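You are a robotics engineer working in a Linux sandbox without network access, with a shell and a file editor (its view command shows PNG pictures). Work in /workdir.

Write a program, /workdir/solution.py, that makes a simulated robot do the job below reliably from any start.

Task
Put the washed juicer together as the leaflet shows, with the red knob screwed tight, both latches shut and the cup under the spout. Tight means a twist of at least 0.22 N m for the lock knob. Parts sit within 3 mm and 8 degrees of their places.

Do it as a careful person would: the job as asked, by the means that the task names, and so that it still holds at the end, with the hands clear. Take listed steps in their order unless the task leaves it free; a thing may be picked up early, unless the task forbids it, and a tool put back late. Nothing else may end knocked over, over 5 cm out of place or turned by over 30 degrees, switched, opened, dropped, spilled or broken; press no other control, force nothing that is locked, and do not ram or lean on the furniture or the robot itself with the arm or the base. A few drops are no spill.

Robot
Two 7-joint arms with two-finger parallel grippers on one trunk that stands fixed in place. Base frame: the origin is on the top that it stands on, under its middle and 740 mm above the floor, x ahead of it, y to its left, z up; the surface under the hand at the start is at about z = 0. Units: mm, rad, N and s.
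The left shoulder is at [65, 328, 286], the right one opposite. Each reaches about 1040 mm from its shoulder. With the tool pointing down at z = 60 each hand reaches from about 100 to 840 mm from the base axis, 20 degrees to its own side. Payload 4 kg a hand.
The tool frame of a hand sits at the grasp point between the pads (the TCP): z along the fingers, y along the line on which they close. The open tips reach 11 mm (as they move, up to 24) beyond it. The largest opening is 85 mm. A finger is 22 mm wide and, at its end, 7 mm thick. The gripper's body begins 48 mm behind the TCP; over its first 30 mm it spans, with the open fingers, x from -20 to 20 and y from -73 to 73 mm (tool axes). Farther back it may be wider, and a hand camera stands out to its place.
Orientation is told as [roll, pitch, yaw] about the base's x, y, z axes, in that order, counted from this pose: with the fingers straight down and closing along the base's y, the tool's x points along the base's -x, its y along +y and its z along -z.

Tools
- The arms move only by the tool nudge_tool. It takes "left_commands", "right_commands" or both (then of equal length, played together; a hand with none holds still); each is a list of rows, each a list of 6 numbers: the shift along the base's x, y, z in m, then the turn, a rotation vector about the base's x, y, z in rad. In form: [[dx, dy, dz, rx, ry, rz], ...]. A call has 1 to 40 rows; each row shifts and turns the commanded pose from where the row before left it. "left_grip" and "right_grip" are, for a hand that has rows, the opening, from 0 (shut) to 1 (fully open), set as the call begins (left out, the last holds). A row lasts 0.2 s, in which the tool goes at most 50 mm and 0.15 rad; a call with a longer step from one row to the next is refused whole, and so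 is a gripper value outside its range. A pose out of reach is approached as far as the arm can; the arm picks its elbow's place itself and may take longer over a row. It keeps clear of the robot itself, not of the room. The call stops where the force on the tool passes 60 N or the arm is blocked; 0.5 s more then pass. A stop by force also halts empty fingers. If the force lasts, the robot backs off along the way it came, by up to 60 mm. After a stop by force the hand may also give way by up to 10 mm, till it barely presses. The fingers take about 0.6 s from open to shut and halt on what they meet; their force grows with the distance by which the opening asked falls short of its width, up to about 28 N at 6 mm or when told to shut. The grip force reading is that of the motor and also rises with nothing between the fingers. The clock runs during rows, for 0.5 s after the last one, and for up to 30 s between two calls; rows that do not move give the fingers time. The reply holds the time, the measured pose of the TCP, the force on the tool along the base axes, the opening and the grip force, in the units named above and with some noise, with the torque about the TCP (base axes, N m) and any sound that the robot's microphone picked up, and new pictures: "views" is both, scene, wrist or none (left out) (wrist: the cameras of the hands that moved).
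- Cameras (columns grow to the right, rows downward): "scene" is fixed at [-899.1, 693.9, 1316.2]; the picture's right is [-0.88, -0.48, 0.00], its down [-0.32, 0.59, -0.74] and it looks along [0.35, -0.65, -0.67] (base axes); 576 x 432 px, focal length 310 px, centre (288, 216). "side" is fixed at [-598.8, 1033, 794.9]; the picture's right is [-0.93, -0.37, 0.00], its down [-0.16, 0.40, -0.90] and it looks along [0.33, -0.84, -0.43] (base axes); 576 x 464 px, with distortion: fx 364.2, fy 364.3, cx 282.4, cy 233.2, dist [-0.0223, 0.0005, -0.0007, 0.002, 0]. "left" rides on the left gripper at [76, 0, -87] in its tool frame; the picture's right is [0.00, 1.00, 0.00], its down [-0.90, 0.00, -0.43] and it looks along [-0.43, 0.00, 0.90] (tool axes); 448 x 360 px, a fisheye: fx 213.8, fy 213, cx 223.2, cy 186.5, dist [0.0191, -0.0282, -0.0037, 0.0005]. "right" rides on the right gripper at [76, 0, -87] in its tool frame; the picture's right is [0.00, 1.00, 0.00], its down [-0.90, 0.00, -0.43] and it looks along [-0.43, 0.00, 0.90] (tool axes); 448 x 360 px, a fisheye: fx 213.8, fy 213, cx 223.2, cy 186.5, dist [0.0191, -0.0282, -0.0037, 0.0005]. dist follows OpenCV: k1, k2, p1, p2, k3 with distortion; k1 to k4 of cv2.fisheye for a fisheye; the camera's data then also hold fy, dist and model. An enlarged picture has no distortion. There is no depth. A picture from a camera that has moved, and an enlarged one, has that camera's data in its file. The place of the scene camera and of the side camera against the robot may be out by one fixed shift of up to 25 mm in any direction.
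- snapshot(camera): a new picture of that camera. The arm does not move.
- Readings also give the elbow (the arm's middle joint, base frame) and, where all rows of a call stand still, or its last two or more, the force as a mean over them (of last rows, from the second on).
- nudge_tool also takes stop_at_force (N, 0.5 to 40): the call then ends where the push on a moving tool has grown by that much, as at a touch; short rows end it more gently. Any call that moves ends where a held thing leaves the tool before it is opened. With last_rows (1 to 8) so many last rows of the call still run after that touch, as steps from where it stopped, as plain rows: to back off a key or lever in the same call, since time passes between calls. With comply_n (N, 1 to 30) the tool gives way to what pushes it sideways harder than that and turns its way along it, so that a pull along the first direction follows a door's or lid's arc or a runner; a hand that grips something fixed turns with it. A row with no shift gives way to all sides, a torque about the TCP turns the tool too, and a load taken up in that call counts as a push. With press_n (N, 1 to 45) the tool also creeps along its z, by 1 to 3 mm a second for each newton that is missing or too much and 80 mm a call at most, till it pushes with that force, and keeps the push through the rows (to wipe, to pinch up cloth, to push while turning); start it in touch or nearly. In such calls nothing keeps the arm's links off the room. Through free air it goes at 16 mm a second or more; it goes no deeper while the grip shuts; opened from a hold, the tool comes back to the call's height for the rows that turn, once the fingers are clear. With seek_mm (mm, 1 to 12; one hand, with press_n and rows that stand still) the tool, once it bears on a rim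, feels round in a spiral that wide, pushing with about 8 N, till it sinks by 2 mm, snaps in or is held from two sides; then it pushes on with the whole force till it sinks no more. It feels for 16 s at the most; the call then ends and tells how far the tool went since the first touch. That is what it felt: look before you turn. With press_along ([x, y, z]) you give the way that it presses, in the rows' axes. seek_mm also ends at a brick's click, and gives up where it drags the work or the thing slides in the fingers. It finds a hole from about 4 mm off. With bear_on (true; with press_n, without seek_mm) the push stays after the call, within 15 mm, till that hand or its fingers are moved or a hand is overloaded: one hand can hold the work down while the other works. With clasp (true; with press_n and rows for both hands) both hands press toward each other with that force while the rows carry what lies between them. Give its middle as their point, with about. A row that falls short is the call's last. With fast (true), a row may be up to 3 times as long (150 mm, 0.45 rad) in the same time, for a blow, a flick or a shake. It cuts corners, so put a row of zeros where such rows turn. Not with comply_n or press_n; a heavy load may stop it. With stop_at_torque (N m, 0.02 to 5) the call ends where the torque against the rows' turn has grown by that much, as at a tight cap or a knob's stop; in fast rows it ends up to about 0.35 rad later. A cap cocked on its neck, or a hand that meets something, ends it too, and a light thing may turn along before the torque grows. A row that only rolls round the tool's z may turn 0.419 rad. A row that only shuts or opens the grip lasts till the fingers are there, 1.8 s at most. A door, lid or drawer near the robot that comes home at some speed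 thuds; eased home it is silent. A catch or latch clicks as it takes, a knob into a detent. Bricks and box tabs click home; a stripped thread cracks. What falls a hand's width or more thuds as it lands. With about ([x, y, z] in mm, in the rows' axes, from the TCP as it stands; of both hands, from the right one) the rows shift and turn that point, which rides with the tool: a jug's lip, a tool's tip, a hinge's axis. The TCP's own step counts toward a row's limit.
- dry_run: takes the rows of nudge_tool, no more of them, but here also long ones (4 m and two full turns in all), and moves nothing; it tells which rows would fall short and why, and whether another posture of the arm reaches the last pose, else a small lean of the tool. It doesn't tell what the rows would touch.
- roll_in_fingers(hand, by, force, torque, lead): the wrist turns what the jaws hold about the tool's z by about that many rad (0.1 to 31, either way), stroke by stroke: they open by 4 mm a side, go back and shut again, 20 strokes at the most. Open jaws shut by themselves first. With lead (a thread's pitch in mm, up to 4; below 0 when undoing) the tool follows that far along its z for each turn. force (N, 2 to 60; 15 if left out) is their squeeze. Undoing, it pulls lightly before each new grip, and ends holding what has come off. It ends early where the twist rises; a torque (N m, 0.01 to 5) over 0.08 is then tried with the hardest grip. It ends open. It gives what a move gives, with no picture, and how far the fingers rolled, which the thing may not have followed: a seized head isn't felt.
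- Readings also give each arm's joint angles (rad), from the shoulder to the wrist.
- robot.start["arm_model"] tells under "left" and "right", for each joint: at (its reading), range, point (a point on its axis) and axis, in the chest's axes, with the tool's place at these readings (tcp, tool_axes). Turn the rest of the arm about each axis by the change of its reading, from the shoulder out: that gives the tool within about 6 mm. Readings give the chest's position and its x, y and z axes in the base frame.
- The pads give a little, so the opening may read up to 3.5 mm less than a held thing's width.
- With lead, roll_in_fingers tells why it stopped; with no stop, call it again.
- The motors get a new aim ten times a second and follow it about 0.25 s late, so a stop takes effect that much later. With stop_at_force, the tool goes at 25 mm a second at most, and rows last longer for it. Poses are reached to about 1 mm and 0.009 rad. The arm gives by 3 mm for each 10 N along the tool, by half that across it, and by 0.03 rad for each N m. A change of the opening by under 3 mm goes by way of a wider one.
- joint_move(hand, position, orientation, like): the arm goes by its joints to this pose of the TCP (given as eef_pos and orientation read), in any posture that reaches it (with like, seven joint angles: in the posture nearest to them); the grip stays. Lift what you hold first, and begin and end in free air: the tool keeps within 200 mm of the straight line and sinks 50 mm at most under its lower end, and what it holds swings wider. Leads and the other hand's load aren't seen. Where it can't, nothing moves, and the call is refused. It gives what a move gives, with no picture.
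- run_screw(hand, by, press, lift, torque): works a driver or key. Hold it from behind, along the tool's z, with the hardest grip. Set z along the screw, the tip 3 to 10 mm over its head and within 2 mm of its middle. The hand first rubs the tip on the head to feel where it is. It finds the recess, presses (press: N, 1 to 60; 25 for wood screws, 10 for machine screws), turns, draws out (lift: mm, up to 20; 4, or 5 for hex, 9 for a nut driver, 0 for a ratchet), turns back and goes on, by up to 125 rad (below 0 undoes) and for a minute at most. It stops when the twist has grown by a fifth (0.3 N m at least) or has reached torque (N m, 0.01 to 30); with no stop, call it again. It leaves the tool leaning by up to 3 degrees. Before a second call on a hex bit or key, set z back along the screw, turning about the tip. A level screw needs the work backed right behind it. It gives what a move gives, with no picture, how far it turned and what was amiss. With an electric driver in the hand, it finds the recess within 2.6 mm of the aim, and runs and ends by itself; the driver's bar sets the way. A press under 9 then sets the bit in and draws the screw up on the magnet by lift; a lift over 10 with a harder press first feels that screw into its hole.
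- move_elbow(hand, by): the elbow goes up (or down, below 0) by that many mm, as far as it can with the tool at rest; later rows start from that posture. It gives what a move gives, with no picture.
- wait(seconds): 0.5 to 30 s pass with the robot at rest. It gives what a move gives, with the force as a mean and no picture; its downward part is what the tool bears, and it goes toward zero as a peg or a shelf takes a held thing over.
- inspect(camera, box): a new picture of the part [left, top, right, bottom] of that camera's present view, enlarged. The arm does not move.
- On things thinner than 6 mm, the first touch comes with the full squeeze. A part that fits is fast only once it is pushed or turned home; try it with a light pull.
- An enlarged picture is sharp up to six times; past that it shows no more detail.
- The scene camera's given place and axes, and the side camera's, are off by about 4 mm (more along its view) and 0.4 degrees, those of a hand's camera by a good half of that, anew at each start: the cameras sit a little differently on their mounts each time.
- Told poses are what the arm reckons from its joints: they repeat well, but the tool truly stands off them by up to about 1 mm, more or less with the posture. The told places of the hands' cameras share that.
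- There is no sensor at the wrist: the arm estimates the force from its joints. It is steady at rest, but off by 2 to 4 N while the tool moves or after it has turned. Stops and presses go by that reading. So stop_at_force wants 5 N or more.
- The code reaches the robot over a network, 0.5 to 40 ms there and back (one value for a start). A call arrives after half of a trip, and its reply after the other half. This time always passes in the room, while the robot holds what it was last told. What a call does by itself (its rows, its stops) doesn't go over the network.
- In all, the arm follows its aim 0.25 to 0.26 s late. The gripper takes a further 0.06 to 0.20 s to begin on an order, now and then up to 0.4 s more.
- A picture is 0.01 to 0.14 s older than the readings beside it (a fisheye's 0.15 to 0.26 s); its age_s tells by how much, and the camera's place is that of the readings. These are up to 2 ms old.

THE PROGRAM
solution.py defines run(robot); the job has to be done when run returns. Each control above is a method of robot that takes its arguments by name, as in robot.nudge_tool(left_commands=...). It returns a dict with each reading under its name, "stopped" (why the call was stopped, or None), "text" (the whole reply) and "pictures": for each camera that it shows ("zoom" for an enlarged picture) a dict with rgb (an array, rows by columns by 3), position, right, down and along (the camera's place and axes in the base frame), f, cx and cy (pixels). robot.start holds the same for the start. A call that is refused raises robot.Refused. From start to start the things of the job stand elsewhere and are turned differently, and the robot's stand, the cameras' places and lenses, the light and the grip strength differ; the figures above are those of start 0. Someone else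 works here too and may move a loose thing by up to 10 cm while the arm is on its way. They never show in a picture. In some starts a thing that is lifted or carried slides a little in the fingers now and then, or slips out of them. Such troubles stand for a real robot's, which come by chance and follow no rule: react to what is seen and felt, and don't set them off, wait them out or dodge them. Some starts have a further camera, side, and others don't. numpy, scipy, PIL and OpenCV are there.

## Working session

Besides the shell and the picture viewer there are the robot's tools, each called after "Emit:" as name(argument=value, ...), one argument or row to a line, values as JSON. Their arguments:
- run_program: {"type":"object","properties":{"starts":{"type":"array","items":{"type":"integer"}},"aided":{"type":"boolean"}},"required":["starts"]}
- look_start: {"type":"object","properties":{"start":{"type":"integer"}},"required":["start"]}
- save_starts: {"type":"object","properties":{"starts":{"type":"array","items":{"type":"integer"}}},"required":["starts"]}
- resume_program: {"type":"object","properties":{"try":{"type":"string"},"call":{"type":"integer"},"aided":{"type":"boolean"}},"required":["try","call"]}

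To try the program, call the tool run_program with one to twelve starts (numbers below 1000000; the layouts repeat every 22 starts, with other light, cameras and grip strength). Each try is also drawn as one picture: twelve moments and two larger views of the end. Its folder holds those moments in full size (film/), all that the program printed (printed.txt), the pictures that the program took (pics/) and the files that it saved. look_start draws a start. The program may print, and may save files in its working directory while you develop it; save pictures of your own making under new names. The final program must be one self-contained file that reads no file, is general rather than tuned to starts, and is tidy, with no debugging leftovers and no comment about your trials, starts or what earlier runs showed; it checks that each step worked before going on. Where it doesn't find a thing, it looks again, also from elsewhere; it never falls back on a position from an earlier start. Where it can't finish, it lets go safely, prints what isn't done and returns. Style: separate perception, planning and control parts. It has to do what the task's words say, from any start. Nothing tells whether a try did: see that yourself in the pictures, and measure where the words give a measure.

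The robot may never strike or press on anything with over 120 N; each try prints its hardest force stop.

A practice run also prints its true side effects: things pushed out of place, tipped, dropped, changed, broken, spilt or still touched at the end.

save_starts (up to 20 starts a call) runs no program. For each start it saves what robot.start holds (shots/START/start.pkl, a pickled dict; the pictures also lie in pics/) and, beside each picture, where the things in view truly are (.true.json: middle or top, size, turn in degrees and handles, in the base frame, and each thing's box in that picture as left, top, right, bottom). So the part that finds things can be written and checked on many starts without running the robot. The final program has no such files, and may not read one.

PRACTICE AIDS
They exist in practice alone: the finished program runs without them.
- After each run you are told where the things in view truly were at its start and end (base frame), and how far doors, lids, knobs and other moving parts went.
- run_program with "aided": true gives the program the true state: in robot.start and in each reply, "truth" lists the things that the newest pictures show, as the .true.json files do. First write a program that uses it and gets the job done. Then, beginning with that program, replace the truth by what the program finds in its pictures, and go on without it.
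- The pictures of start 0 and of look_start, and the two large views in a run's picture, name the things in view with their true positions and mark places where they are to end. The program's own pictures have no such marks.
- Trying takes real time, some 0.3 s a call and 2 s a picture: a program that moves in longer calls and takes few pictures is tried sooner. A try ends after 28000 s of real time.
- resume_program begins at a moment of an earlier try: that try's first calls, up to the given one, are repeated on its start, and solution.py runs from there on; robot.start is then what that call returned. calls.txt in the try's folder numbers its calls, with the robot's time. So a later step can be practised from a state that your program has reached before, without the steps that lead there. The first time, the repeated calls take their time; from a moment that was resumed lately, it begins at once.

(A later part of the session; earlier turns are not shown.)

```bash
cd /workdir; cat src/j_job.py
```

```text
from i_looking import *

# ======================================================================================
# Control, part 4: the job
# ======================================================================================

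TRIES_PER_STEP = 12
TRIES_AT_SEAT = 4
DRAWER_OFFSETS = (0, 2.5, -2.5, 0)
SCREWING_CALLS = 7
THREAD_PITCH = 1.25
TIGHTENING_TORQUE, LEAST_TORQUE = 0.32, 0.26


class Job:
    def __init__(self, robot):
        self.arms = Arms(robot)
        self.scene, self.lookout = self.arms.scene, Lookout(self.arms)
        self.failed = collections.defaultdict(list)

    def ready(self, name):
        """The hand, with the table to itself and its camera's seat known."""
        hand = self.arms.use(name)
        if not hand.calibrated:
            self.lookout.calibrate(hand)
        return hand

    # ---- taking and leaving

    def take(self, part, pick):
        """Picks the part up; tells whether it stood as the plan had it."""
        scene, lookout = self.scene, self.lookout
        hand, grasp = self.ready(pick.hand), pick.grasp
        tool = scene.pose(part) @ grasp.tool
        self.arms.travel(hand, shift(*pick.lift) @ tool, pick.opening, [tool])
        lookout.look_round(hand, part)
        above, around = hand.tool, scene.cloud(tool[:3, 3], 300, part.name)
        for span in (14, 6):
            tool = lookout.sight(hand, part, span) @ grasp.tool
            way_in = np.array([shift(*share * pick.lift) @ tool for share in (0.4, 0.2, 0.1, 0)])
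            if gap(hand.tool, tool)[1] > 0.35 or scene.clearance(way_in, pick.opening, around).min() < 0.5:
                hand.go(above, within=2.0)
                return False
            hand.go(way_in[0], within=1.2)
        self.seize(hand, part, grasp, tool)
        hand.follow([shift(*pick.lift) @ tool], 18)
        self.check_load(hand)
        return True

    def check_load(self, hand):
        if not self.lookout.sight_load(hand):
            raise Mishap(f"the {hand.load.part.name} cannot be made out in the fingers")

    def seize(self, hand, part, grasp, tool):
        """Brings the open fingers round the part and shuts them."""
        hand.go(tool, 5, 0.8, stop_at_force=10)
        hand.clasp(grasp.width, part.squeeze)
        note("shut", hand.width, grasp.width, hand.grip_force)
        if not max(grasp.width - 5, 1.0) < hand.width < grasp.width + 3.5 or hand.grip_force < LEAST_HOLD:
            raise Mishap(f"the fingers missed the {part.name}")
        self.scene.take(part)
        hand.load = Load(part, inverse(grasp.tool), grasp)

    def let_go(self, hand, opening, far=False):
        if hand.load is not None:
            self.scene.put(hand.load.part, hand.tool @ hand.load.pose)
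            hand.load = None
        hand.grip(opening)
        way = way_out(hand.tool, far)
        hand.follow(way[1:-2], 10)
        hand.follow(way[-1:], 25)

    def carry(self, hand, place):
        """Takes the load to where its way into the place begins."""
        tools = [hand.holding_at(shift(*offset) @ place.target) for offset in (*place.lead, (0, 0, 0))]
        self.arms.travel(hand, tools[0], onward=tools[1:])

    def set_down(self, hand, place):
        part, _, grasp = hand.load
        self.carry(hand, place)
        doubt = 2 if self.lookout.sight_load(hand) else 25
        hand.follow([hand.holding_at(shift(z=8 + doubt) @ place.target)], 20)
        hand.follow([hand.holding_at(shift(z=1 - doubt) @ place.target)], 2, stop_at_force=7)
        self.let_go(hand, place.opening, not grasp.fits)
        self.scene.put(part, slid(place.target, self.scene.pose(part)))
        self.lookout.sight(hand, part, 8)

    def hand_over(self, giver, meeting):
        """Passes the load to the other hand in the air. Whatever happens, one hand ends parked and empty."""
        arms, scene, part = self.arms, self.scene, giver.load.part
        arms.travel(giver, giver.holding_at(meeting.pose))
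        self.check_load(giver)
        tool = giver.tool @ giver.load.pose @ meeting.grasp.tool
        leaving, opening = arms.hold_still(giver), meeting.opening
        try:
            arms.travel(leaving, tool @ shift(z=-HAND_OVER_RUN), opening, [tool])
            leaving.go(tool @ shift(z=-35), 12, 1.0, stop_at_force=10)
            self.seize(leaving, part, meeting.grasp, tool)
            leaving, opening = giver, meeting.release
        finally:
            leaving.load = None
            leaving.grip(opening)
            leaving.follow([leaving.tool @ shift(z=-HAND_OVER_RUN)], 15)
            arms.leave_alone(leaving)
        self.check_load(arms.busy)

    # ---- fitting

    def aim(self, hand, place):
        """Lines the load up above its seat; gives the seat."""
        part = hand.load.part
        for _ in range(3):
            self.check_load(hand)
            self.lookout.sight_seat(hand, part)
            seat = self.scene.nearest_seat(part, hand.tool @ hand.load.pose)
            above = hand.holding_at(shift(*place.lead[0]) @ seat)
            distance, angle = gap(hand.tool, above)
            note("aim", distance, angle)
            if distance < 4 and angle < 0.05:
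                break
            hand.go(above, within=1.0)
        return seat

    def lead_in(self, hand, lead, seat):
        """Brings the load to just before its seat; tells whether it met nothing on the way."""
        part, tool = hand.load.part, hand.holding_at(seat)
        try:
            if len(lead) > 1:
                hand.go(shift(*lead[0]) @ tool, within=1.0)
            hand.go(shift(*lead[1] if len(lead) > 1 else UP * (part.thread + part.mouth + 4)) @ tool, 5, stop_at_force=12)
        except Stopped:
            note("stopped on the lead", hand.tool[:3, 3] - tool[:3, 3], hand.force)
            return False
        return True

    def push_in(self, hand, lead, seat, feeling):
        """Presses the load into its seat, or onto the start of its thread; tells whether it went all the way."""
        part = hand.load.part
        tool = hand.holding_at(shift(z=part.thread) @ seat)
        if len(lead) > 1:
            inward = -unit(lead[1] * (1, 1, 0))
            hand.follow([shift(*(inward * 2 + UP * lead[1, 2])) @ tool], 3, stop_at_force=10)
        else:
            inward = -UP
            hand.follow([shift(z=-2 if part.push else -0.7) @ tool], 2, stop_at_force=9)
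        note("in", part, Finding(hand.tool @ hand.load.pose, 0, 0), hand.tool[:3, 3] - tool[:3, 3], hand.force, hand.stopped, hand.heard)

        def short():
            return (tool[:3, 3] - hand.tool[:3, 3]) @ inward

        if feeling and short() > 2.5:
            hand.press(inward, 9, seek_mm=4)
            note("sought", hand.tool[:3, 3] - tool[:3, 3], hand.force, hand.stopped, hand.heard)
        for _ in range(4 if part.push else 0):
            before = short()
            hand.press(inward, part.push)
            note("pressed", part, Finding(hand.tool @ hand.load.pose, 0, 0), hand.tool[:3, 3] - tool[:3, 3], hand.force, hand.stopped, hand.heard)
            if before - short() < 0.5 or short() < -3:
                break
        return short() < 4

    def fit_in(self, hand, place):
        """Puts the load into its seat, and takes it out for another try where it is not home."""
        part, _, grasp = hand.load
        self.carry(hand, place)
        for attempt in range(TRIES_AT_SEAT):
            seat = self.aim(hand, place) @ shift(DRAWER_OFFSETS[attempt] if part is DRAWER else 0)
            if self.lead_in(hand, place.lead, seat) and self.push_in(hand, place.lead, seat, attempt > 0):
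                wrist = hand.posture[6]
                if part.thread:
                    self.screw(hand, seat)
                self.let_go(hand, place.opening)
                if self.lookout.is_home(hand, part):
                    self.scene.assembly.append(part.name)
                    return self.arms.unwind(hand, wrist)
                hand.go(shift(z=45) @ self.scene.pose(part) @ grasp.tool, within=1.0)
                self.seize(hand, part, grasp, self.scene.pose(part) @ grasp.tool)
                if part.thread:
                    self.unscrew(hand)
            self.pull_out(hand, place.lead, seat)
        raise Mishap(f"the {part.name} does not go in")

    def pull_out(self, hand, lead, seat):
        """Takes the load back along as much of the lead as it has come."""
        tool = frame(hand.holding_at(seat)[:3, 3], hand.tool[:3, :3])
        behind = [offset for offset in lead[:0:-1] if tool[2, 3] + offset[2] > hand.tool[2, 3] - 5] + [lead[0]]
        if not hand.follow([shift(*offset) @ tool for offset in behind], 8):
            raise Mishap(f"the {hand.load.part.name} is stuck")

    def screw(self, hand, seat):
        part, hand.load = hand.load.part, None
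        self.scene.put(part, seat)
        for call in range(SCREWING_CALLS):
            turned = hand.roll(31, TIGHTENING_TORQUE if call < SCREWING_CALLS - 2 else LEAST_TORQUE, THREAD_PITCH)
            note("rolled", turned, hand.stopped, hand.tool[:3, 3])
            if "twist" in hand.stopped and turned < 0.5:
                return
        raise Mishap(f"the {part.name} does not get tight")

    def unscrew(self, hand):
        for _ in range(SCREWING_CALLS):
            hand.roll(-31, 2 * TIGHTENING_TORQUE, -THREAD_PITCH)
            note("unrolled", hand.stopped, hand.tool[:3, 3], hand.width)
            if hand.width < hand.load.grasp.width + 2:
                return
        raise Mishap(f"the {hand.load.part.name} does not come off")

    # ---- the steps

    def get_ready(self):
        for name in HANDS:
            self.arms.park(self.arms.use(name))
        self.lookout.survey()
        return True

    def assemble(self, part):
        """Takes one more move towards fitting the part; tells whether it is home."""
        move = plan_step(self.scene, part, self.failed[part])
        if move is None:
            self.scene.clutter = self.scene.clutter[:0]
            self.lookout.doubt(part)
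            raise Mishap(f"there is no way to handle the {part.name}")
        pick, place, home, meeting = move
        note("plan", part.name, pick.hand, pick.opening, pick.lift, pick.grasp.tool[:3, 3], pick.grasp.tool[:3, 2], pick.grasp.width, place.lead, place.opening, home)
        try:
            if self.take(part, pick):
                if meeting is not None:
                    self.hand_over(self.arms.busy, meeting)
                (self.fit_in if home else self.set_down)(self.arms.busy, place)
        except Mishap:
            self.failed[part].append(pick.grasp)
            raise
        return part.name in self.scene.assembly

    def shut_latch(self, side):
        """Pushes one latch home with the shut fingers; tells whether it took."""
        scene = self.scene
        plan = plan_latch(scene, side)
        if plan is None:
            raise Mishap("there is no way to reach the latch")
        hand, before = self.ready(plan[0]), scene.pose(MOTOR)
        self.arms.travel(hand, shift(z=60) @ before @ plan[1][0], 0, before @ plan[1][[0, -1]])
        self.lookout.sight_assembly(hand, apply(scene.pose(MOTOR), (0, 0, 180)), 70)
        tools = scene.pose(MOTOR) @ plan[1]
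        hand.go(tools[0], 5, 1.0, stop_at_force=10)
        hand.follow(tools[1:], 3, stop_at_force=25)
        clicked = "click" in hand.heard
        note("latch", side, (inverse(tools[-1]) @ hand.tool)[:3, 3], hand.force, hand.stopped, hand.heard)
        hand.follow([shift(*12 * side * scene.pose(MOTOR)[:3, 0]) @ hand.tool], 6)
        hand.follow([shift(z=60) @ hand.tool], 25)
        shut = self.lookout.is_shut(hand, side) or clicked
        if shut:
            scene.put_latch(side, 0.0)
        return shut

    def steps(self):
        """The leaflet's steps, each as its name and a call that tells whether it is done."""
        steps = [(f"fit the {part.name}", functools.partial(self.assemble, part)) for part in PARTS]
        latches = [(f"shut the latch {where}", functools.partial(self.shut_latch, side))
                   for side, where in ((1, "by the spout"), (-1, "opposite the spout"))]
        after_cover = PARTS.index(COVER) + 1
        return [("find the parts", self.get_ready)] + steps[:after_cover] + latches + steps[after_cover:]

    # ---- the whole

    def free_hand(self):
        """Stands what the busy hand holds on the table, or opens it and backs off."""
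        hand = self.arms.busy
        if hand.load is not None:
            part, held, grasp = hand.load
            place = plan_set_down(self.scene, hand.name, hand.tool[:3, 3], part, grasp._replace(tool=inverse(held)))
            if place is not None:
                return self.set_down(hand, place)
            hand.follow([shift(z=-hand.tool[2, 3]) @ hand.tool], 5, stop_at_force=7)
        self.let_go(hand, hand.width + 10)

    def achieve(self, step):
        """Tries a step till it is done, and takes stock after each mishap."""
        trouble = None
        for _ in range(TRIES_PER_STEP):
            try:
                if trouble is not None:
                    self.free_hand()
                    self.lookout.survey(trouble)
                    trouble = None
                if step():
                    return
            except Mishap as mishap:
                note("MISHAP", mishap)
                print(f"Trying again: {mishap}.")
                trouble = self.arms.busy.tool[:3, 3]
        raise Lost("too many tries failed")

    def work(self):
        steps = self.steps()
        try:
            while steps:
                self.achieve(steps[0][1])
                del steps[0]
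        except Lost as reason:
            note("GIVING UP", reason)
            print(f"Giving up, {reason}. Not done: {'; '.join(name for name, _ in steps)}.")
        self.withdraw()

    def withdraw(self):
        """Leaves the hands empty and clear of the work."""
        hand = self.arms.busy
        try:
            if hand.load is not None:
                self.free_hand()
            self.arms.park(hand)
        except Mishap as mishap:
            print(f"The {hand.name} hand could not withdraw: {mishap}.")


def run(robot):
    Job(robot).work()
```

```bash
cd /workdir; cat src/i_looking.py src/h_arms.py
```

```text
from h_arms import *

# ======================================================================================
# Control, part 3: looking, which keeps the scene up to date
# ======================================================================================

LARGE_FIRST = ((BOWL,), (DISH, BASKET, COVER, DRAWER, COLLAR, CUP), (PUSHER, KNOB, COUPLING, TIP))
FACING_THE_ROBOT = np.radians(np.arange(-114, -65, 1.5))


class Lookout:
    def __init__(self, arms):
        self.arms, self.scene = arms, arms.scene
        self.mistaken = collections.defaultdict(list)
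        self.upset, self.seen_close = set(), set()

    def past_arms(self, hand, view):
        """The view, with both arms and the hand's load counted as hiding what lies behind them."""
        balls = [self.arms.balls(each)[:11 if each is hand else None] for each in self.arms.hands.values()]
        view.blockers = np.concatenate([view.blockers, ball_triangles(np.concatenate(balls))])
        if hand.load is not None:
            view.blockers = np.concatenate([view.blockers, hand.load.part.shape.solid(hand.tool @ hand.load.pose)])
        return view

    def look(self, hand, points, margin):
        return self.past_arms(hand, hand.look(points, margin))

    def scan(self, stations):
        """Views of the table from each of the stations that a hand can reach."""
        views = []
        for tool in stations:
            cost, name = min((self.scene.reach(name, tool)[0][0] + 2 * (name != self.scene.busy), name) for name in HANDS)
            if np.isfinite(cost) and self.scene.room([tool], FULL_OPENING)[0] > 20:
                hand = self.arms.use(name)
                self.arms.travel(hand, tool, FULL_OPENING)
                hand.nudge([STILL])
                views += [self.past_arms(hand, hand.picture((aside, -0.44), 0.56)) for aside in (0.5, -0.48)]
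        return views

    def overview(self, views, without=()):
        eyes = np.array([view.eye[:2] for view in views])
        known = np.concatenate([shape.solid(pose) for shape, pose in self.scene.all_but(without)])
        return Overview(views, (-130, eyes[:, 1].min() - 330), (790, eyes[:, 1].max() + 330), known)

    def survey(self, near=None):
        """Finds the motor unit and all loose parts; after a mishap, it first looks only around `near`."""
        scene, views = self.scene, []
        for stations in survey_rounds(near):
            fresh = self.scan(stations)
            views += fresh
            if fresh:
                self.seek_juicer(views)
                self.revisit(fresh, scene.loose())
                self.seek_parts(views, LIKELY - 0.03 if len(views) > 4 else SURE - 0.08)
            missing = [part.name for part in [MOTOR] + scene.loose() if scene.pose(part) is None]
            if not missing:
                if scene.table is None:
                    scene.mark_out_table()
                    scene.clutter = self.overview(views).clutter(scene.footprints())
                return
        raise Lost("not found: " + ", ".join(missing))

    def seek_juicer(self, views):
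        """Searches for the motor unit, with what is built on it, unless the views leave it where it was."""
        scene, whole, pose = self.scene, MOTOR, self.scene.pose(MOTOR)
        if pose is not None:
            whole = Part(MOTOR.name, scene.assembly_shape())
            found = recognise(views, whole, upright(*pose[:2, 3], 0, yaw_of(pose)), scene.solids(pose[:3, 3], scene.assembly))
            note("revisit", MOTOR, found)
            if found.score > DOUBTFUL or found.points < 2 * whole.radius:
                return
        found = search(self.overview(views, scene.assembly), whole, whole.rests[0], scene.all_but(scene.assembly), lambda _: 1.0)
        note("found", MOTOR, found)
        if found.pose is not None and pose is not None:
            scene.move(MOTOR, found.pose)
        elif found.pose is not None:
            scene.put(MOTOR, found.pose)
            for side in (1, -1):
                scene.put_latch(side, LATCH_OPEN)

    def seek_parts(self, views, least):
        """Searches the views for the parts that have no known place; a finding has to score over `least`."""
        scene = self.scene
        for group in LARGE_FIRST if scene.pose(MOTOR) is not None else ():
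            missing = [part for part in group if part in scene.loose() and scene.pose(part) is None]
            overview = self.overview(views) if missing else None
            for part in missing:
                self.seek_part(overview, part, least)
            if BOWL in missing and scene.table is None:
                self.seek_leaflets(self.overview(views))

    def seek_part(self, overview, part, least):
        """Searches for one part; once the work has begun, it may also have fallen over."""
        scene, findings = self.scene, []
        for rest in part.rests[:1 if scene.table is None else None]:
            if all(found.score < CERTAIN for found in findings):
                findings.append(search(overview, part, rest, scene.things.values(), functools.partial(self.plausible, part)))
                note("found", part, findings[-1], tilt_of(rest.pose))
        best = max(findings, key=lambda found: found.score + 0.04 * (found.pose is not None and is_upright(found.pose)))
        if best.pose is not None and best.score > least:
            scene.put(part, best.pose)
            scene.sweep(part)
        if scene.table is not None:
            self.upset.add(part)

    def plausible(self, part, pose):
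        """A part is less likely far from the motor unit, on old clutter, and where a close look did not bear it out."""
        middle = apply(pose, part.middle)
        remote = np.clip((np.linalg.norm(middle - self.scene.pose(MOTOR)[:3, 3]) - 620) / 200, 0, 1)
        cluttered = (np.linalg.norm(self.scene.clutter[:, :2] - middle[:2], axis=1) < 0.7 * part.radius).sum() > 9
        mistakes = sum(gap(pose, other)[0] < 20 for other in self.mistaken[part])
        return (1 - 0.2 * remote) * 0.8 ** (cluttered and part in self.seen_close) * 0.85 ** mistakes

    def doubt(self, part):
        """Gives up the belief in a part's place."""
        self.mistaken[part].append(self.scene.pose(part))
        self.scene.take(part)

    def seek_leaflets(self, overview):
        """Finds the leaflets that stand behind the work, to keep clear of them."""
        scene = self.scene
        for _ in range(3):
            found = search(overview, LEAFLET, LEAFLET.rests[0], scene.things.values(),
                           lambda pose: float(pose[0, 3] > scene.pose(MOTOR)[0, 3] + 140), FACING_THE_ROBOT)
            note("leaflet", found)
            if found.score < 0.64:
                return
            scene.things[f"leaflet {len(scene.things)}"] = (LEAFLET.shape, found.pose)

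    def revisit(self, views, parts):
        """Measures again those of the parts that the views show, and forgets the places of those that are gone."""
        scene = self.scene
        for part in parts:
            pose = scene.pose(part)
            if pose is not None:
                found = recognise(views, part, pose, scene.solids(pose[:3, 3], [part.name]))
                note("revisit", part, found)
                if found.score > LIKELY:
                    scene.put(part, found.pose)
                elif found.score < FAINT and found.points > 1.5 * part.radius:
                    scene.take(part)

    def calibrate(self, hand):
        """Finds how the camera truly sits on the hand, from views of one thing with the wrist turned."""
        scene = self.scene
        for part in [MOTOR] + sorted(scene.loose(), key=lambda part: -part.radius * bool(part.tint)):
            pose = scene.pose(part)
            whole = Part(part.name, scene.assembly_shape()) if part is MOTOR else part
            spot = apply(pose, (0, part.middle[1] / 2, 0))
            tools = np.array([frame((*spot[:2], max(whole.height + 90, 200)), rot(UP * a) @ TOOL_DOWN) for a in ALL_ROUND])
            cost, angles = scene.reach(hand.name, tools)
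            cost[scene.clearance(tools, FULL_OPENING, scene.cloud(spot, 250, spacing=8.0)) < 15] = np.inf
            if np.isfinite(cost).sum() < 12:
                continue
            views, sign = [], math.copysign(1, hand.posture[6])
            for roll in (2.1 * sign, 0, -2.1 * sign):
                self.arms.travel(hand, tools[np.argmin(np.abs(angles[:, 6] - roll) + 1e3 * np.isinf(cost))], FULL_OPENING)
                hand.nudge([STILL])
                views += [self.look(hand, apply(pose, whole.box), 12), self.look(hand, apply(pose, UP * whole.height * 0.8), 75)]
            others = scene.solids(spot, scene.assembly if part is MOTOR else [part.name])
            start = slid(pose, locate_resting(views[2], whole, pose, 15, others).pose)
            fitted = fit(views, whole.shape, start, (5, 5, 0.3, 0.002, 0.002, 0.05 * bool(part.period)), others,
                         (20, 14, 9, 5, 3, 2, 1.5), mount_loose=(3, 3, 3, 0.006, 0.006, 0.006))
            score = agreement(views, whole.shape, fitted, others)[0]
            note("calibrated", hand.name, part, Finding(fitted, score, 0), hand.mount[:3, 3], rotvec(hand.mount[:3, :3]) * 57.3)
            if score > LIKELY:
                scene.move(part, slid(pose, fitted))
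                hand.calibrated = True
                return
            hand.mount[:] = np.eye(4)

    def look_round(self, hand, part):
        """Measures the neighbours of a part that the hand is about to take."""
        scene = self.scene
        near = [other for other in scene.loose()
                if other is not part and gap(scene.pose(other), scene.pose(part))[0] < 170 + other.radius]
        if near:
            self.revisit([self.past_arms(hand, hand.picture((0, -0.15), 0.95))], near)
        for other in near:
            if scene.pose(other) is None:
                raise Mishap(f"the {other.name} is not where it was")

    def sight(self, hand, part, span):
        """Measures a loose part from close by; gives its pose as this camera sees it."""
        scene = self.scene
        pose = scene.pose(part)
        view, others = self.look(hand, apply(pose, part.box), span), scene.solids(pose[:3, 3], [part.name])
        starts = part.look_alikes(pose, part in self.upset)
        findings = [locate_resting(view, part, start, span, others) for start in starts]
        note("twins", [round(evidence(f)) for f in findings]) if len(findings) > 1 else None
        best = np.argmax([evidence(found) for found in findings])
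        pose, found = starts[best], tinted(view, part, findings[best])
        note("sight", part, found)
        if found.score < DOUBTFUL:
            self.doubt(part)
            raise Mishap(f"the {part.name} is not where it was")
        self.seen_close.add(part)
        scene.put(part, slid(pose, keyed(view, part, found.pose, others)))
        return shift(z=found.pose[2, 3] - pose[2, 3]) @ scene.pose(part)

    def sight_assembly(self, hand, points, margin):
        """Measures the juicer as built so far, in a wide view and a close one of the points; gives these views."""
        scene = self.scene
        motor = scene.pose(MOTOR)
        motor = upright(*motor[:2, 3], 0, yaw_of(motor))
        views = [self.look(hand, apply(motor, (10, -40, 100)), 150), self.look(hand, points, margin)]
        shape, others = scene.assembly_shape(), scene.solids(motor[:3, 3], scene.assembly)
        for span, swing in ((8, 0.04), (110, 0.5)):
            found = locate(views, shape, motor, span, swing, (4, 4, 0.35, 0.002, 0.002, 0.03), others)
            note("assembly", MOTOR, found)
            if found.score > DOUBTFUL:
                scene.move(MOTOR, found.pose)
                return views
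        raise Mishap("the juicer is not where it was")

    def sight_seat(self, hand, part):
        """Measures the juicer, and then the mate of the part more closely."""
        scene, mate = self.scene, part.mate
        seat = scene.seats(part)[0]
        views = self.sight_assembly(hand, seat[:3, 3] + UP * min(part.height, part.mouth), min(part.radius + 25, 90))
        others = scene.solids(seat[:3, 3], [mate.name])
        pose = fit(views, mate.shape, scene.pose(mate), (0.8, 0.8, 0.3, 0.002, 0.002, 0.03), others, (3, 2, 1.5))
        note("mate", mate, Finding(pose, *agreement(views, mate.shape, pose, others)))
        scene.move(mate, pose)

    def sight_load(self, hand):
        """Measures how the part sits in the fingers; tells whether it could be made out."""
        part, held, grasp = hand.load
        pose = hand.tool @ held
        found = locate_held(hand.look(apply(pose, part.box), 6), part, pose, hand.tool)
        note("load", part, found, "slid", (inverse(hand.tool) @ found.pose @ grasp.tool)[:3, 3], rotvec((inverse(hand.tool) @ found.pose @ grasp.tool)[:3, :3]) * 57.3, hand.width)
        if found.score > FAINT:
            hand.load = Load(part, inverse(hand.tool) @ found.pose, grasp)
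        return found.score > FAINT

    def is_home(self, hand, part):
        """Measures a part that was let go at its seat, and tells whether it sits there."""
        scene = self.scene
        views = self.sight_assembly(hand, apply(scene.pose(part), part.box), 10)
        seat = scene.nearest_seat(part, scene.pose(part))
        found = locate_seated(views, part, seat, scene.solids(seat[:3, 3], [part.name]))
        distance, angle = gap(seat @ shift(*part.middle), found.pose @ shift(*part.middle))
        note("check", part, found, (inverse(seat) @ found.pose)[:3, 3], distance, angle)
        if found.score < FAINT:
            scene.take(part)
            raise Mishap(f"the {part.name} is not at its seat")
        home = distance < 2.7 and angle < 0.1
        scene.put(part, seat if home else found.pose)
        return home

    def is_shut(self, hand, side):
        """Whether the picture bears out that latch better shut than ajar."""
        scene = self.scene
        motor = scene.pose(MOTOR)
        view, others = self.look(hand, apply(motor, (100 * side, -68, 135)), 60), scene.solids(motor[:3, 3], [f"latch {side}"])
        angles = np.linspace(0, LATCH_OPEN, 16)
        poses = [fit([view], LATCH, motor @ latch_pose(side, a), (0.6, 0.6, 0.4, 0, 0.01, 0), others, (4, 2)) for a in angles]
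        scores = [agreement([view], LATCH, pose, others)[0] for pose in poses]
        note("latch scores", np.round(scores, 2))
        scene.put_latch(side, angles[np.argmax(scores)])
        return np.argmax(scores) <= 1
from g_control import *

# ======================================================================================
# Control, part 2: moving both arms about
# ======================================================================================

BERTHS = (20, 12, 6)


def note(*words):
    pass


class Arms:
    """Both hands. One works at a time, while the other waits aside."""

    def __init__(self, robot):
        self.hands = {name: Hand(robot, name) for name in HANDS}
        self.scene = Scene({name: Arm(robot.start, name) for name in HANDS})
        self.scene.idle = {name: self.balls(hand) for name, hand in self.hands.items()}

    @property
    def busy(self):
        return self.hands.get(self.scene.busy)

    def balls(self, hand):
        return self.scene.arms[hand.name].balls(hand.tool, hand.elbow)

    def use(self, name):
        """Gives the table over to one hand."""
        if self.scene.busy not in (None, name):
            self.park(self.busy)
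        self.scene.busy = name
        return self.hands[name]

    def park(self, hand):
        rest = self.scene.rest_pose(hand.name)
        if gap(hand.tool, rest)[0] > 5:
            self.travel(hand, rest)
        self.scene.idle[hand.name] = self.scene.rest_balls(hand.name)

    def hold_still(self, hand):
        """Leaves a hand where it is, with its load, for the other to work round; gives that other hand."""
        shape = hand_shape(round(hand.width))
        self.scene.things["still hand"] = (shape if hand.load is None else shape + hand.load.part.shape.moved(hand.load.pose), hand.tool)
        self.scene.idle[hand.name] = self.balls(hand)
        self.scene.busy = other_hand(hand.name)
        return self.busy

    def leave_alone(self, hand):
        """Parks a hand that has been working at the other one, which then has the table to itself."""
        staying = self.hands[other_hand(hand.name)]
        try:
            self.park(self.hold_still(staying))
        finally:
            self.scene.idle[hand.name] = self.balls(hand)
            self.scene.busy = staying.name
            del self.scene.things["still hand"]

    def travel(self, hand, goal, opening=None, onward=()):
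        """Takes the hand, with what it holds, through free air to the goal, from where it is to go `onward`."""
        last_posture = self.scene.posture_before(hand.name, [goal, *onward])
        if last_posture is None:
            raise Mishap(f"the {hand.name} hand cannot reach its goal")
        load = None if hand.load is None else apply(hand.load.pose, hand.load.part.shape.skin(8.0))
        for berth in BERTHS:
            transit = Transit(self.scene, hand.name, hand.tool, goal, hand.width, load, berth)
            way = transit.way(hand.posture, last_posture)
            if way:
                break
        else:
            self.swing_over(hand, goal, last_posture)
        note("berth", berth) if berth < 20 else None
        self.advance(hand, transit, way or [])
        if opening is not None and abs(opening - hand.width) > 1.5:
            hand.grip(opening)
        hand.go(goal, within=2.0)

    def advance(self, hand, transit, way):
        """Goes along the way by the joints as far as they can run straight, else by rows.

        Where the robot refuses a joint move, it might make the next by a detour; so the rest goes by rows.
        """
        while way:
            count = next((k for k in range(len(way), 0, -1) if transit.runs_straight((hand.tool, hand.posture), way[k - 1])), 0)
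            if not count or not hand.swing(*way[count - 1]):
                count = len(way) if count else 3
                note("by rows", count)
                if not hand.follow([tool for tool, _ in way[:count]], 32, 0.11):
                    raise Stopped(hand)
            way = way[count:]

    def unwind(self, hand, angle):
        """Rolls the tool in place till the last joint is about back at `angle`, which also brings the elbow back."""
        roll = self.scene.arms[hand.name].signs[6] * (angle - hand.posture[6])
        if abs(roll) > 0.5:
            hand.follow([hand.tool @ turn(z=share * roll) for share in (0.35, 0.7, 1)])

    def swing_over(self, hand, goal, posture):
        """Goes high above everything, where no lower way is found."""
        note("NO WAY; swinging")
        start, end = (shift(z=max(0, 360 - pose[2, 3])) @ pose for pose in (hand.tool, goal))
        hand.follow([start], 30)
        above = self.scene.posture_before(hand.name, [end, goal])
        if not hand.swing(end, posture if above is None else above):
            raise Mishap(f"the {hand.name} hand finds no way")
        hand.follow([goal], 30)
```

```bash
cd /workdir; cat src/g_control.py; grep -v "^      \." runs/027_start129/log.txt | grep -v "^TRUTH" | cut -c1-220 | grep -n -i "tip\|MISHAP\|DROP" | head -60
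```

```text
from f_planning import *

# ======================================================================================
# Control, part 1: one hand
# ======================================================================================

ROWS_PER_CALL = 40
STILL = [0.0] * 6
LEAST_HOLD = 3.0
Load = collections.namedtuple("Load", "part pose grasp")


class Mishap(Exception):
    """Something did not go as planned; another try may work."""


class Stopped(Mishap):
    """A hand met something on its way."""

    def __init__(self, hand):
        super().__init__(f"the {hand.name} hand met something")


class Lost(Exception):
    """The job cannot be finished."""


def rows_along(poses, step, spin):
    """Rows through the poses, of up to `step` mm and `spin` rad each, that start and end gently."""
    marks = np.cumsum([0] + [max(distance / step, angle / spin, 1e-9) for distance, angle in map(gap, poses, poses[1:])])
    shares = np.ones(1) if marks[-1] <= 1 else np.r_[0.5, np.ones(math.ceil(marks[-1]) - 1), 0.5]
    places = np.interp(np.cumsum(shares) / shares.sum() * marks[-1], marks, np.arange(len(poses)))
    index = np.minimum(places.astype(int), len(poses) - 2)
    stops = [poses[0]] + [between(poses[k], poses[k + 1], place - k) for k, place in zip(index, places)]
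    return [[*map(float, (b[:3, 3] - a[:3, 3]) / 1000), *map(float, rotvec(b[:3, :3] @ a[:3, :3].T))]
            for a, b in zip(stops, stops[1:])]


class Hand:
    """One arm with its gripper and its camera."""

    def __init__(self, robot, name):
        self.robot, self.name = robot, name
        self.load = None
        self.mount, self.calibrated = np.eye(4), False
        self.read(robot.start)
        self.lens = robot.start["pictures"][name]
        self.camera = inverse(self.tool) @ camera_pose(self.lens)

    def read(self, reply):
        own = {key[len(self.name) + 1:]: value for key, value in reply.items() if key.startswith(self.name + "_")}
        self.tool = frame(own["eef_pos"], Rotation.from_euler("xyz", own["orientation"]).as_matrix() @ TOOL_DOWN)
        self.posture, self.elbow = np.array(own["joint angles"]), np.array(own["elbow"])
        self.width, self.grip_force, self.force = own["width"], own["grip_force"], np.array(own["contact_force"])
        self.stopped, self.heard = reply.get("stopped") or "", str(reply.get("heard") or "")
        if self.load is not None and ("left the tool" in self.stopped or self.width < self.load.grasp.width / 3):
            part, self.load = self.load.part, None
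            raise Mishap(f"the {part.name} slipped out of the fingers")

    def nudge(self, rows, opening=None, **options):
        if opening is not None:
            options[f"{self.name}_grip"] = float(np.clip(opening / FULL_OPENING, 0, 1))
        self.read(self.robot.nudge_tool(**{f"{self.name}_commands": rows}, **options))

    def grip(self, opening):
        self.nudge([STILL], opening)

    def clasp(self, width, squeeze):
        """Shuts the fingers by `squeeze` past the width of a thing, and by a little more if that gives no hold."""
        self.grip(width - squeeze)
        if self.grip_force < LEAST_HOLD:
            self.grip(width - squeeze - 3.1)

    def follow(self, poses, step=42.0, spin=0.135, opening=None, **options):
        """Runs through the poses; tells whether nothing stopped the hand."""
        rows = rows_along([self.tool, *poses], step, spin)
        for k in range(0, len(rows), ROWS_PER_CALL):
            self.nudge(rows[k:k + ROWS_PER_CALL], None if k else opening, **options)
            if self.stopped:
                return False
        return True

    def go(self, pose, step=25.0, within=0.45, **options):
        """Moves straight to the pose and corrects what is left over."""
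        for _ in range(3):
            distance, angle = gap(self.tool, pose)
            if distance < within and angle < within / 60:
                break
            if not self.follow([pose], step, 0.11, **options):
                raise Stopped(self)
        if gap(self.tool, pose)[0] > 4:
            raise Mishap(f"the {self.name} hand falls short of its aim")

    def swing(self, pose, posture):
        """Moves by the joints; tells whether the robot found a way."""
        orientation = Rotation.from_matrix(pose[:3, :3] @ TOOL_DOWN).as_euler("xyz")
        try:
            self.read(self.robot.joint_move(hand=self.name, position=pose[:3, 3].tolist(),
                                            orientation=orientation.tolist(), like=posture.tolist()))
        except self.robot.Refused:
            return False
        if self.stopped:
            raise Stopped(self)
        return True

    def press(self, direction, force, rows=5, **options):
        self.nudge([STILL] * rows, press_n=force, press_along=unit(direction).tolist(), **options)

    def roll(self, by, torque, lead):
        """Turns what is between the fingers, stroke by stroke; tells by how much."""
        reply = self.robot.roll_in_fingers(hand=self.name, by=by, force=15, torque=torque, lead=lead)
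        self.read(reply)
        return abs(reply["fingers rolled"])

    def holding_at(self, pose):
        """The tool's pose that puts its load at `pose`."""
        return pose @ inverse(self.load.pose)

    def picture(self, middle, half):
        """An enlarged view of the square about `middle`, both given as tangents from the camera's axis."""
        along = np.linspace(-half, half, 9)
        sides = middle + np.array([[(-half, t) for t in along], [(t, -half) for t in along],
                                   [(half, t) for t in along], [(t, half) for t in along]])
        off_axis = np.arctan(np.linalg.norm(sides, axis=-1, keepdims=True))
        bent = off_axis * np.polyval([*self.lens["dist"][::-1], 1], off_axis ** 2)
        pixels = unit(sides) * bent * (self.lens["f"], self.lens["fy"]) + (self.lens["cx"], self.lens["cy"])
        size = np.array(self.lens["rgb"].shape[1::-1])
        low = np.clip((pixels[0, :, 0].max(), pixels[1, :, 1].max()), 4, size - 28)
        high = np.clip((pixels[2, :, 0].min(), pixels[3, :, 1].min()), low + 24, size - 4)
        reply = self.robot.inspect(camera=self.name, box=np.r_[low, high].round().astype(int).tolist())
        fingers = hand_shape(round(min(self.width, FULL_OPENING)), 8, 0.8).solid(self.tool)
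        return View(reply["pictures"]["zoom"], self.mount, fingers)

    def look(self, points, margin):
        """An enlarged view of the points and of all within `margin` of them."""
        local = apply(inverse(self.tool @ self.camera @ self.mount), np.reshape(points, (-1, 3)))
        local = (local[:, None] + margin * np.vstack([np.eye(3), -np.eye(3)])).reshape(-1, 3)
        tangents = np.clip(local[:, :2] / np.maximum(local[:, 2:], 20), (-1.3, -1.15), (1.3, 0.9))
        return self.picture((tangents.min(0) + tangents.max(0)) / 2, max(np.ptp(tangents, axis=0).max() / 2, 0.1))
15:[37 t48 c44] found spout tip #0 at[ 62.91 111.02   0.  ] s0.74 n95 err[-4.09 -3.98 -0.5 ] yaw0.6 tilt0.0/0 age0 0.000
38:[95 t173 c61] DROP cup from [ 128.27 -451.53   54.92] to [127.0, -451.0, 40.0] tilt 0 age 0
39:[95 t173 c61] MISHAP the cup was dropped
89:[180 t304 c101] plan spout tip right 49 [ 0.  0. 95.] [ 0.18  0.   28.66] [ 0.17  0.   -0.98] 25 [[ -2.99 -30.85  60.  ]  [ -2.99 -30.86   0.  ]] 41 True
92:[185 t318 c102] sight spout tip #32 at[ 66.35 115.33   0.62] s0.99 n259 err[-0.65  0.34  0.12] yaw0.5 tilt0.0/0 age0
94:[187 t320 c102] sight spout tip #34 at[ 66.2  115.11   0.13] s0.93 n334 err[-0.79  0.1  -0.37] yaw0.5 tilt0.0/0 age0
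96:[191 t326 c103] load spout tip #35 at[ 66.21 115.35  95.1 ] s0.97 n199 err[-0.68  0.22  0.6 ] yaw-0.2 tilt0.8/1 age0 slid [ 0.14 -0.01 -0.24] [0.11 0.57 0.16] 25.200
97:[194 t335 c103] load spout tip #36 at[ 364.95 -436.72  162.14] s0.99 n205 err[-1.01  0.27  0.64] yaw-0.4 tilt0.2/0 age0 slid [-0.59  0.45 -0.4 ] [-0.08  0.57  0.18] 24.800
101:[201 t344 c105] in spout tip #37 at[ 367.7  -426.93  102.63] s0.00 n0 err[-0.29  0.07  1.13] yaw0.2 tilt0.1/0 age0 [ -2.36 -19.16   0.4 ] [-2.1 -1.7  0.9] stopped in row 8 (right hand): the force on the tool changed by a
102:[202 t346 c105] pressed spout tip #37 at[ 367.53 -426.79  102.73] s0.00 n0 err[-0.43  0.28  1.23] yaw-0.1 tilt0.3/0 age0 [ -2.46 -18.86   0.5 ] [ -4.6 -12.8   3.7]  
103:[204 t348 c105] load spout tip #38 at[ 367.85 -433.76  160.64] s0.99 n192 err[-0.17  0.25  1.14] yaw0.4 tilt0.1/0 age0 slid [-0.59  0.26  0.1 ] [-0.02  0.52  0.11] 24.800
107:[208 t351 c107] load spout tip #40 at[ 368.7  -439.45  162.53] s0.99 n201 err[-0.3   0.56  1.03] yaw0.4 tilt0.1/0 age0 slid [-0.78  0.39 -0.02] [-0.1   0.66  0.13] 24.800
111:[213 t360 c108] in spout tip #41 at[ 369.85 -406.89  102.43] s0.00 n0 err[-0.14  0.1   0.93] yaw-0.3 tilt0.1/0 age0 [-0.63  1.23 -0.04] [-3.6 -2.6  0.1]  
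112:[214 t361 c108] pressed spout tip #41 at[ 369.94 -406.16  102.43] s0.00 n0 err[-0.04 -0.1   0.93] yaw0.3 tilt0.3/0 age0 [-0.53  2.13 -0.04] [ -3.6 -10.3   0.4]  
113:[215 t363 c108] pressed spout tip #41 at[ 369.94 -406.16  102.33] s0.00 n0 err[-0.04 -0.1   0.83] yaw0.3 tilt0.3/0 age0 [-0.53  2.13 -0.14] [ -4.1 -10.    0.8]  
115:[220 t366 c110] check spout tip #43 at[ 367.25 -406.38  102.78] s0.95 n365 err[-1.17 -0.42  1.18] yaw0.3 tilt7.3/1 age0 [ 0.06 -2.53  0.31] 0.959 0.127
117:[225 t376 c110] load spout tip #44 at[ 363.21 -438.67  163.9 ] s0.98 n207 err[-0.1   0.11  1.28] yaw-0.2 tilt7.8/8 age0 slid [ 0.1   0.35 -0.13] [-0.8  -0.73  0.27] 25.200
121:[229 t379 c112] load spout tip #46 at[ 367.16 -438.97  161.53] s0.99 n206 err[-0.74  0.06  0.03] yaw0.3 tilt0.5/0 age0 slid [0.2  0.21 0.04] [-0.9  -0.72  0.23] 25.200
125:[235 t388 c114] in spout tip #47 at[ 369.65 -406.19  102.53] s0.00 n0 err[-0.29 -0.19  1.03] yaw0.1 tilt0.3/0 age0 [-0.8   1.77  0.36] [-3.1 -0.4  2. ]  
126:[236 t389 c114] pressed spout tip #47 at[ 369.41 -406.03  102.53] s0.00 n0 err[-0.51  0.03  1.03] yaw-0.1 tilt0.4/0 age0 [-1.    2.07  0.36] [ -3.5 -11.1   3.4]  
128:[241 t393 c116] check spout tip #49 at[ 370.59 -408.5   102.61] s0.22 n365 err[ 0.45 -2.21  1.11] yaw-1.6 tilt1.4/4 age0 [ 0.15  0.   -0.06] 0.210 0.036
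129:[241 t393 c116] MISHAP the spout tip is not at its seat
136:[253 t406 c130] found spout tip - 0.000
137:[253 t406 c154] found spout tip - 1.571
138:[253 t406 c175] found spout tip - 3.142
139:[253 t406 c198] found spout tip #49 at[ 667.59 -194.73   12.5 ] s0.54 n35 err[ 301.39  199.09 -101.5 ] yaw-72.1 tilt90.0/6 age0 1.571
140:[253 t406 c222] found spout tip #49 at[ 711.99 -187.29   16.51] s0.59 n34 err[344.71 206.33 -97.49] yaw-167.1 tilt90.0/6 age0 1.571
141:[253 t406 c246] found spout tip #49 at[ 714.79 -717.64   12.5 ] s0.54 n56 err[ 347.83 -299.31 -101.5 ] yaw-94.4 tilt90.0/6 age0 1.571
150:[288 t475 c260] found spout tip - 0.000
151:[288 t475 c274] found spout tip - 1.571
152:[288 t475 c293] found spout tip - 3.142
153:[288 t475 c312] found spout tip #49 at[380.2  296.99  12.5 ] s0.58 n79 err[  22.7   703.23 -101.5 ] yaw6.1 tilt90.0/5 age0 1.571
154:[288 t475 c329] found spout tip #49 at[ 709.06 -187.21   16.51] s0.63 n84 err[340.81 206.42 -97.49] yaw-166.9 tilt90.0/5 age0 1.571
155:[288 t475 c347] found spout tip #49 at[ 703.29 -196.01   12.5 ] s0.54 n114 err[ 345.61  212.09 -101.5 ] yaw-165.3 tilt90.0/5 age0 1.571
156:[288 t475 c347] MISHAP there is no way to handle the spout tip
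158:[299 t517 c354] found spout tip - 0.000
159:[299 t517 c369] found spout tip - 1.571
160:[299 t517 c381] found spout tip - 3.142
161:[299 t517 c396] found spout tip #49 at[ 493.71 -804.26   12.5 ] s0.53 n72 err[ 129.19 -409.5  -101.5 ] yaw-59.0 tilt90.0/5 age0 1.571
162:[299 t517 c407] found spout tip - 1.571
163:[299 t517 c421] found spout tip - 1.571
172:[334 t587 c435] found spout tip - 0.000
173:[334 t587 c453] found spout tip #49 at[283.65 262.93  16.5 ] s0.61 n187 err[-73.86 668.36 -97.5 ] yaw92.4 tilt90.0/5 age0 1.571
174:[334 t587 c475] found spout tip #49 at[393.07 398.87  25.21] s0.56 n67 err[  23.07  804.87 -101.29] yaw95.0 tilt180.0/5 age0 3.142
175:[334 t587 c498] found spout tip #49 at[308.51 263.97  12.5 ] s0.68 n141 err[ -73.96  670.78 -101.5 ] yaw-178.7 tilt90.0/5 age0 1.571
176:[334 t587 c516] found spout tip #49 at[308.4  262.49  16.51] s0.69 n115 err[-74.1  668.61 -97.49] yaw94.4 tilt90.0/5 age0 1.571
177:[334 t587 c518] found spout tip #49 at[283.21 265.06  12.5 ] s0.71 n138 err[ -74.29  670.85 -101.5 ] yaw-175.9 tilt90.0/5 age0 1.571
178:[334 t587 c520] plan spout tip right 57 [ 0.  0. 95.] [ 0.   19.48 12.6 ] [ 0. -1. -0.] 33 [array([ 0.,  0., 70.])] 41 False
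181:[339 t627 c522] sight spout tip #57 at[294.57 269.59  -0.02] s0.25 n277 err[ -75.43  675.6  -101.52] yaw-175.0 tilt0.0/5 age0
182:[339 t627 c522] MISHAP the spout tip is not where it was
185:[352 t651 c532] found spout tip - 0.000
186:[352 t651 c544] found spout tip #57 at[214.28  17.91  16.5 ] s0.53 n52 err[-167.94  426.53  -97.5 ] yaw-97.1 tilt90.0/5 age0 1.571
187:[352 t651 c558] found spout tip #57 at[392.71 298.65  25.21] s0.59 n79 err[  22.71  704.65 -101.29] yaw95.0 tilt180.0/5 age0 3.142
188:[352 t651 c574] found spout tip #57 at[283.61 266.12  12.5 ] s0.66 n135 err[ -73.9   671.81 -101.5 ] yaw3.6 tilt90.0/5 age0 1.571
189:[352 t651 c587] found spout tip #57 at[285.05 304.53  16.51] s0.70 n106 err[-72.45 710.48 -97.49] yaw-85.2 tilt90.0/5 age0 1.571
190:[352 t651 c590] found spout tip #57 at[405.16 296.46  12.5 ] s0.73 n77 err[  22.67  702.12 -101.5 ] yaw6.6 tilt90.0/5 age0 1.571
191:[352 t651 c592] plan spout tip left 49.200 [ 0.  0. 95.] [ 0.   20.11 12.6 ] [-0. -1.  0.] 25.200 [array([ 0.,  0., 70.])] 49 False
194:[368 t714 c595] sight spout tip #66 at[382.08 284.49  14.53] s0.64 n199 err[ 24.58 690.4  -99.57] yaw4.5 tilt90.4/5 age0
195:[368 t714 c597] plan spout tip left 57 [ 0.  0. 95.] [  0.   -19.19  15.98] [-0.    0.98 -0.17] 33 [array([ 0.,  0., 70.])] 41 False
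198:[372 t724 c599] sight spout tip #74 at[402.62 285.78   0.29] s0.19 n286 err[  32.62  691.78 -101.21] yaw-175.6 tilt0.0/5 age0
```

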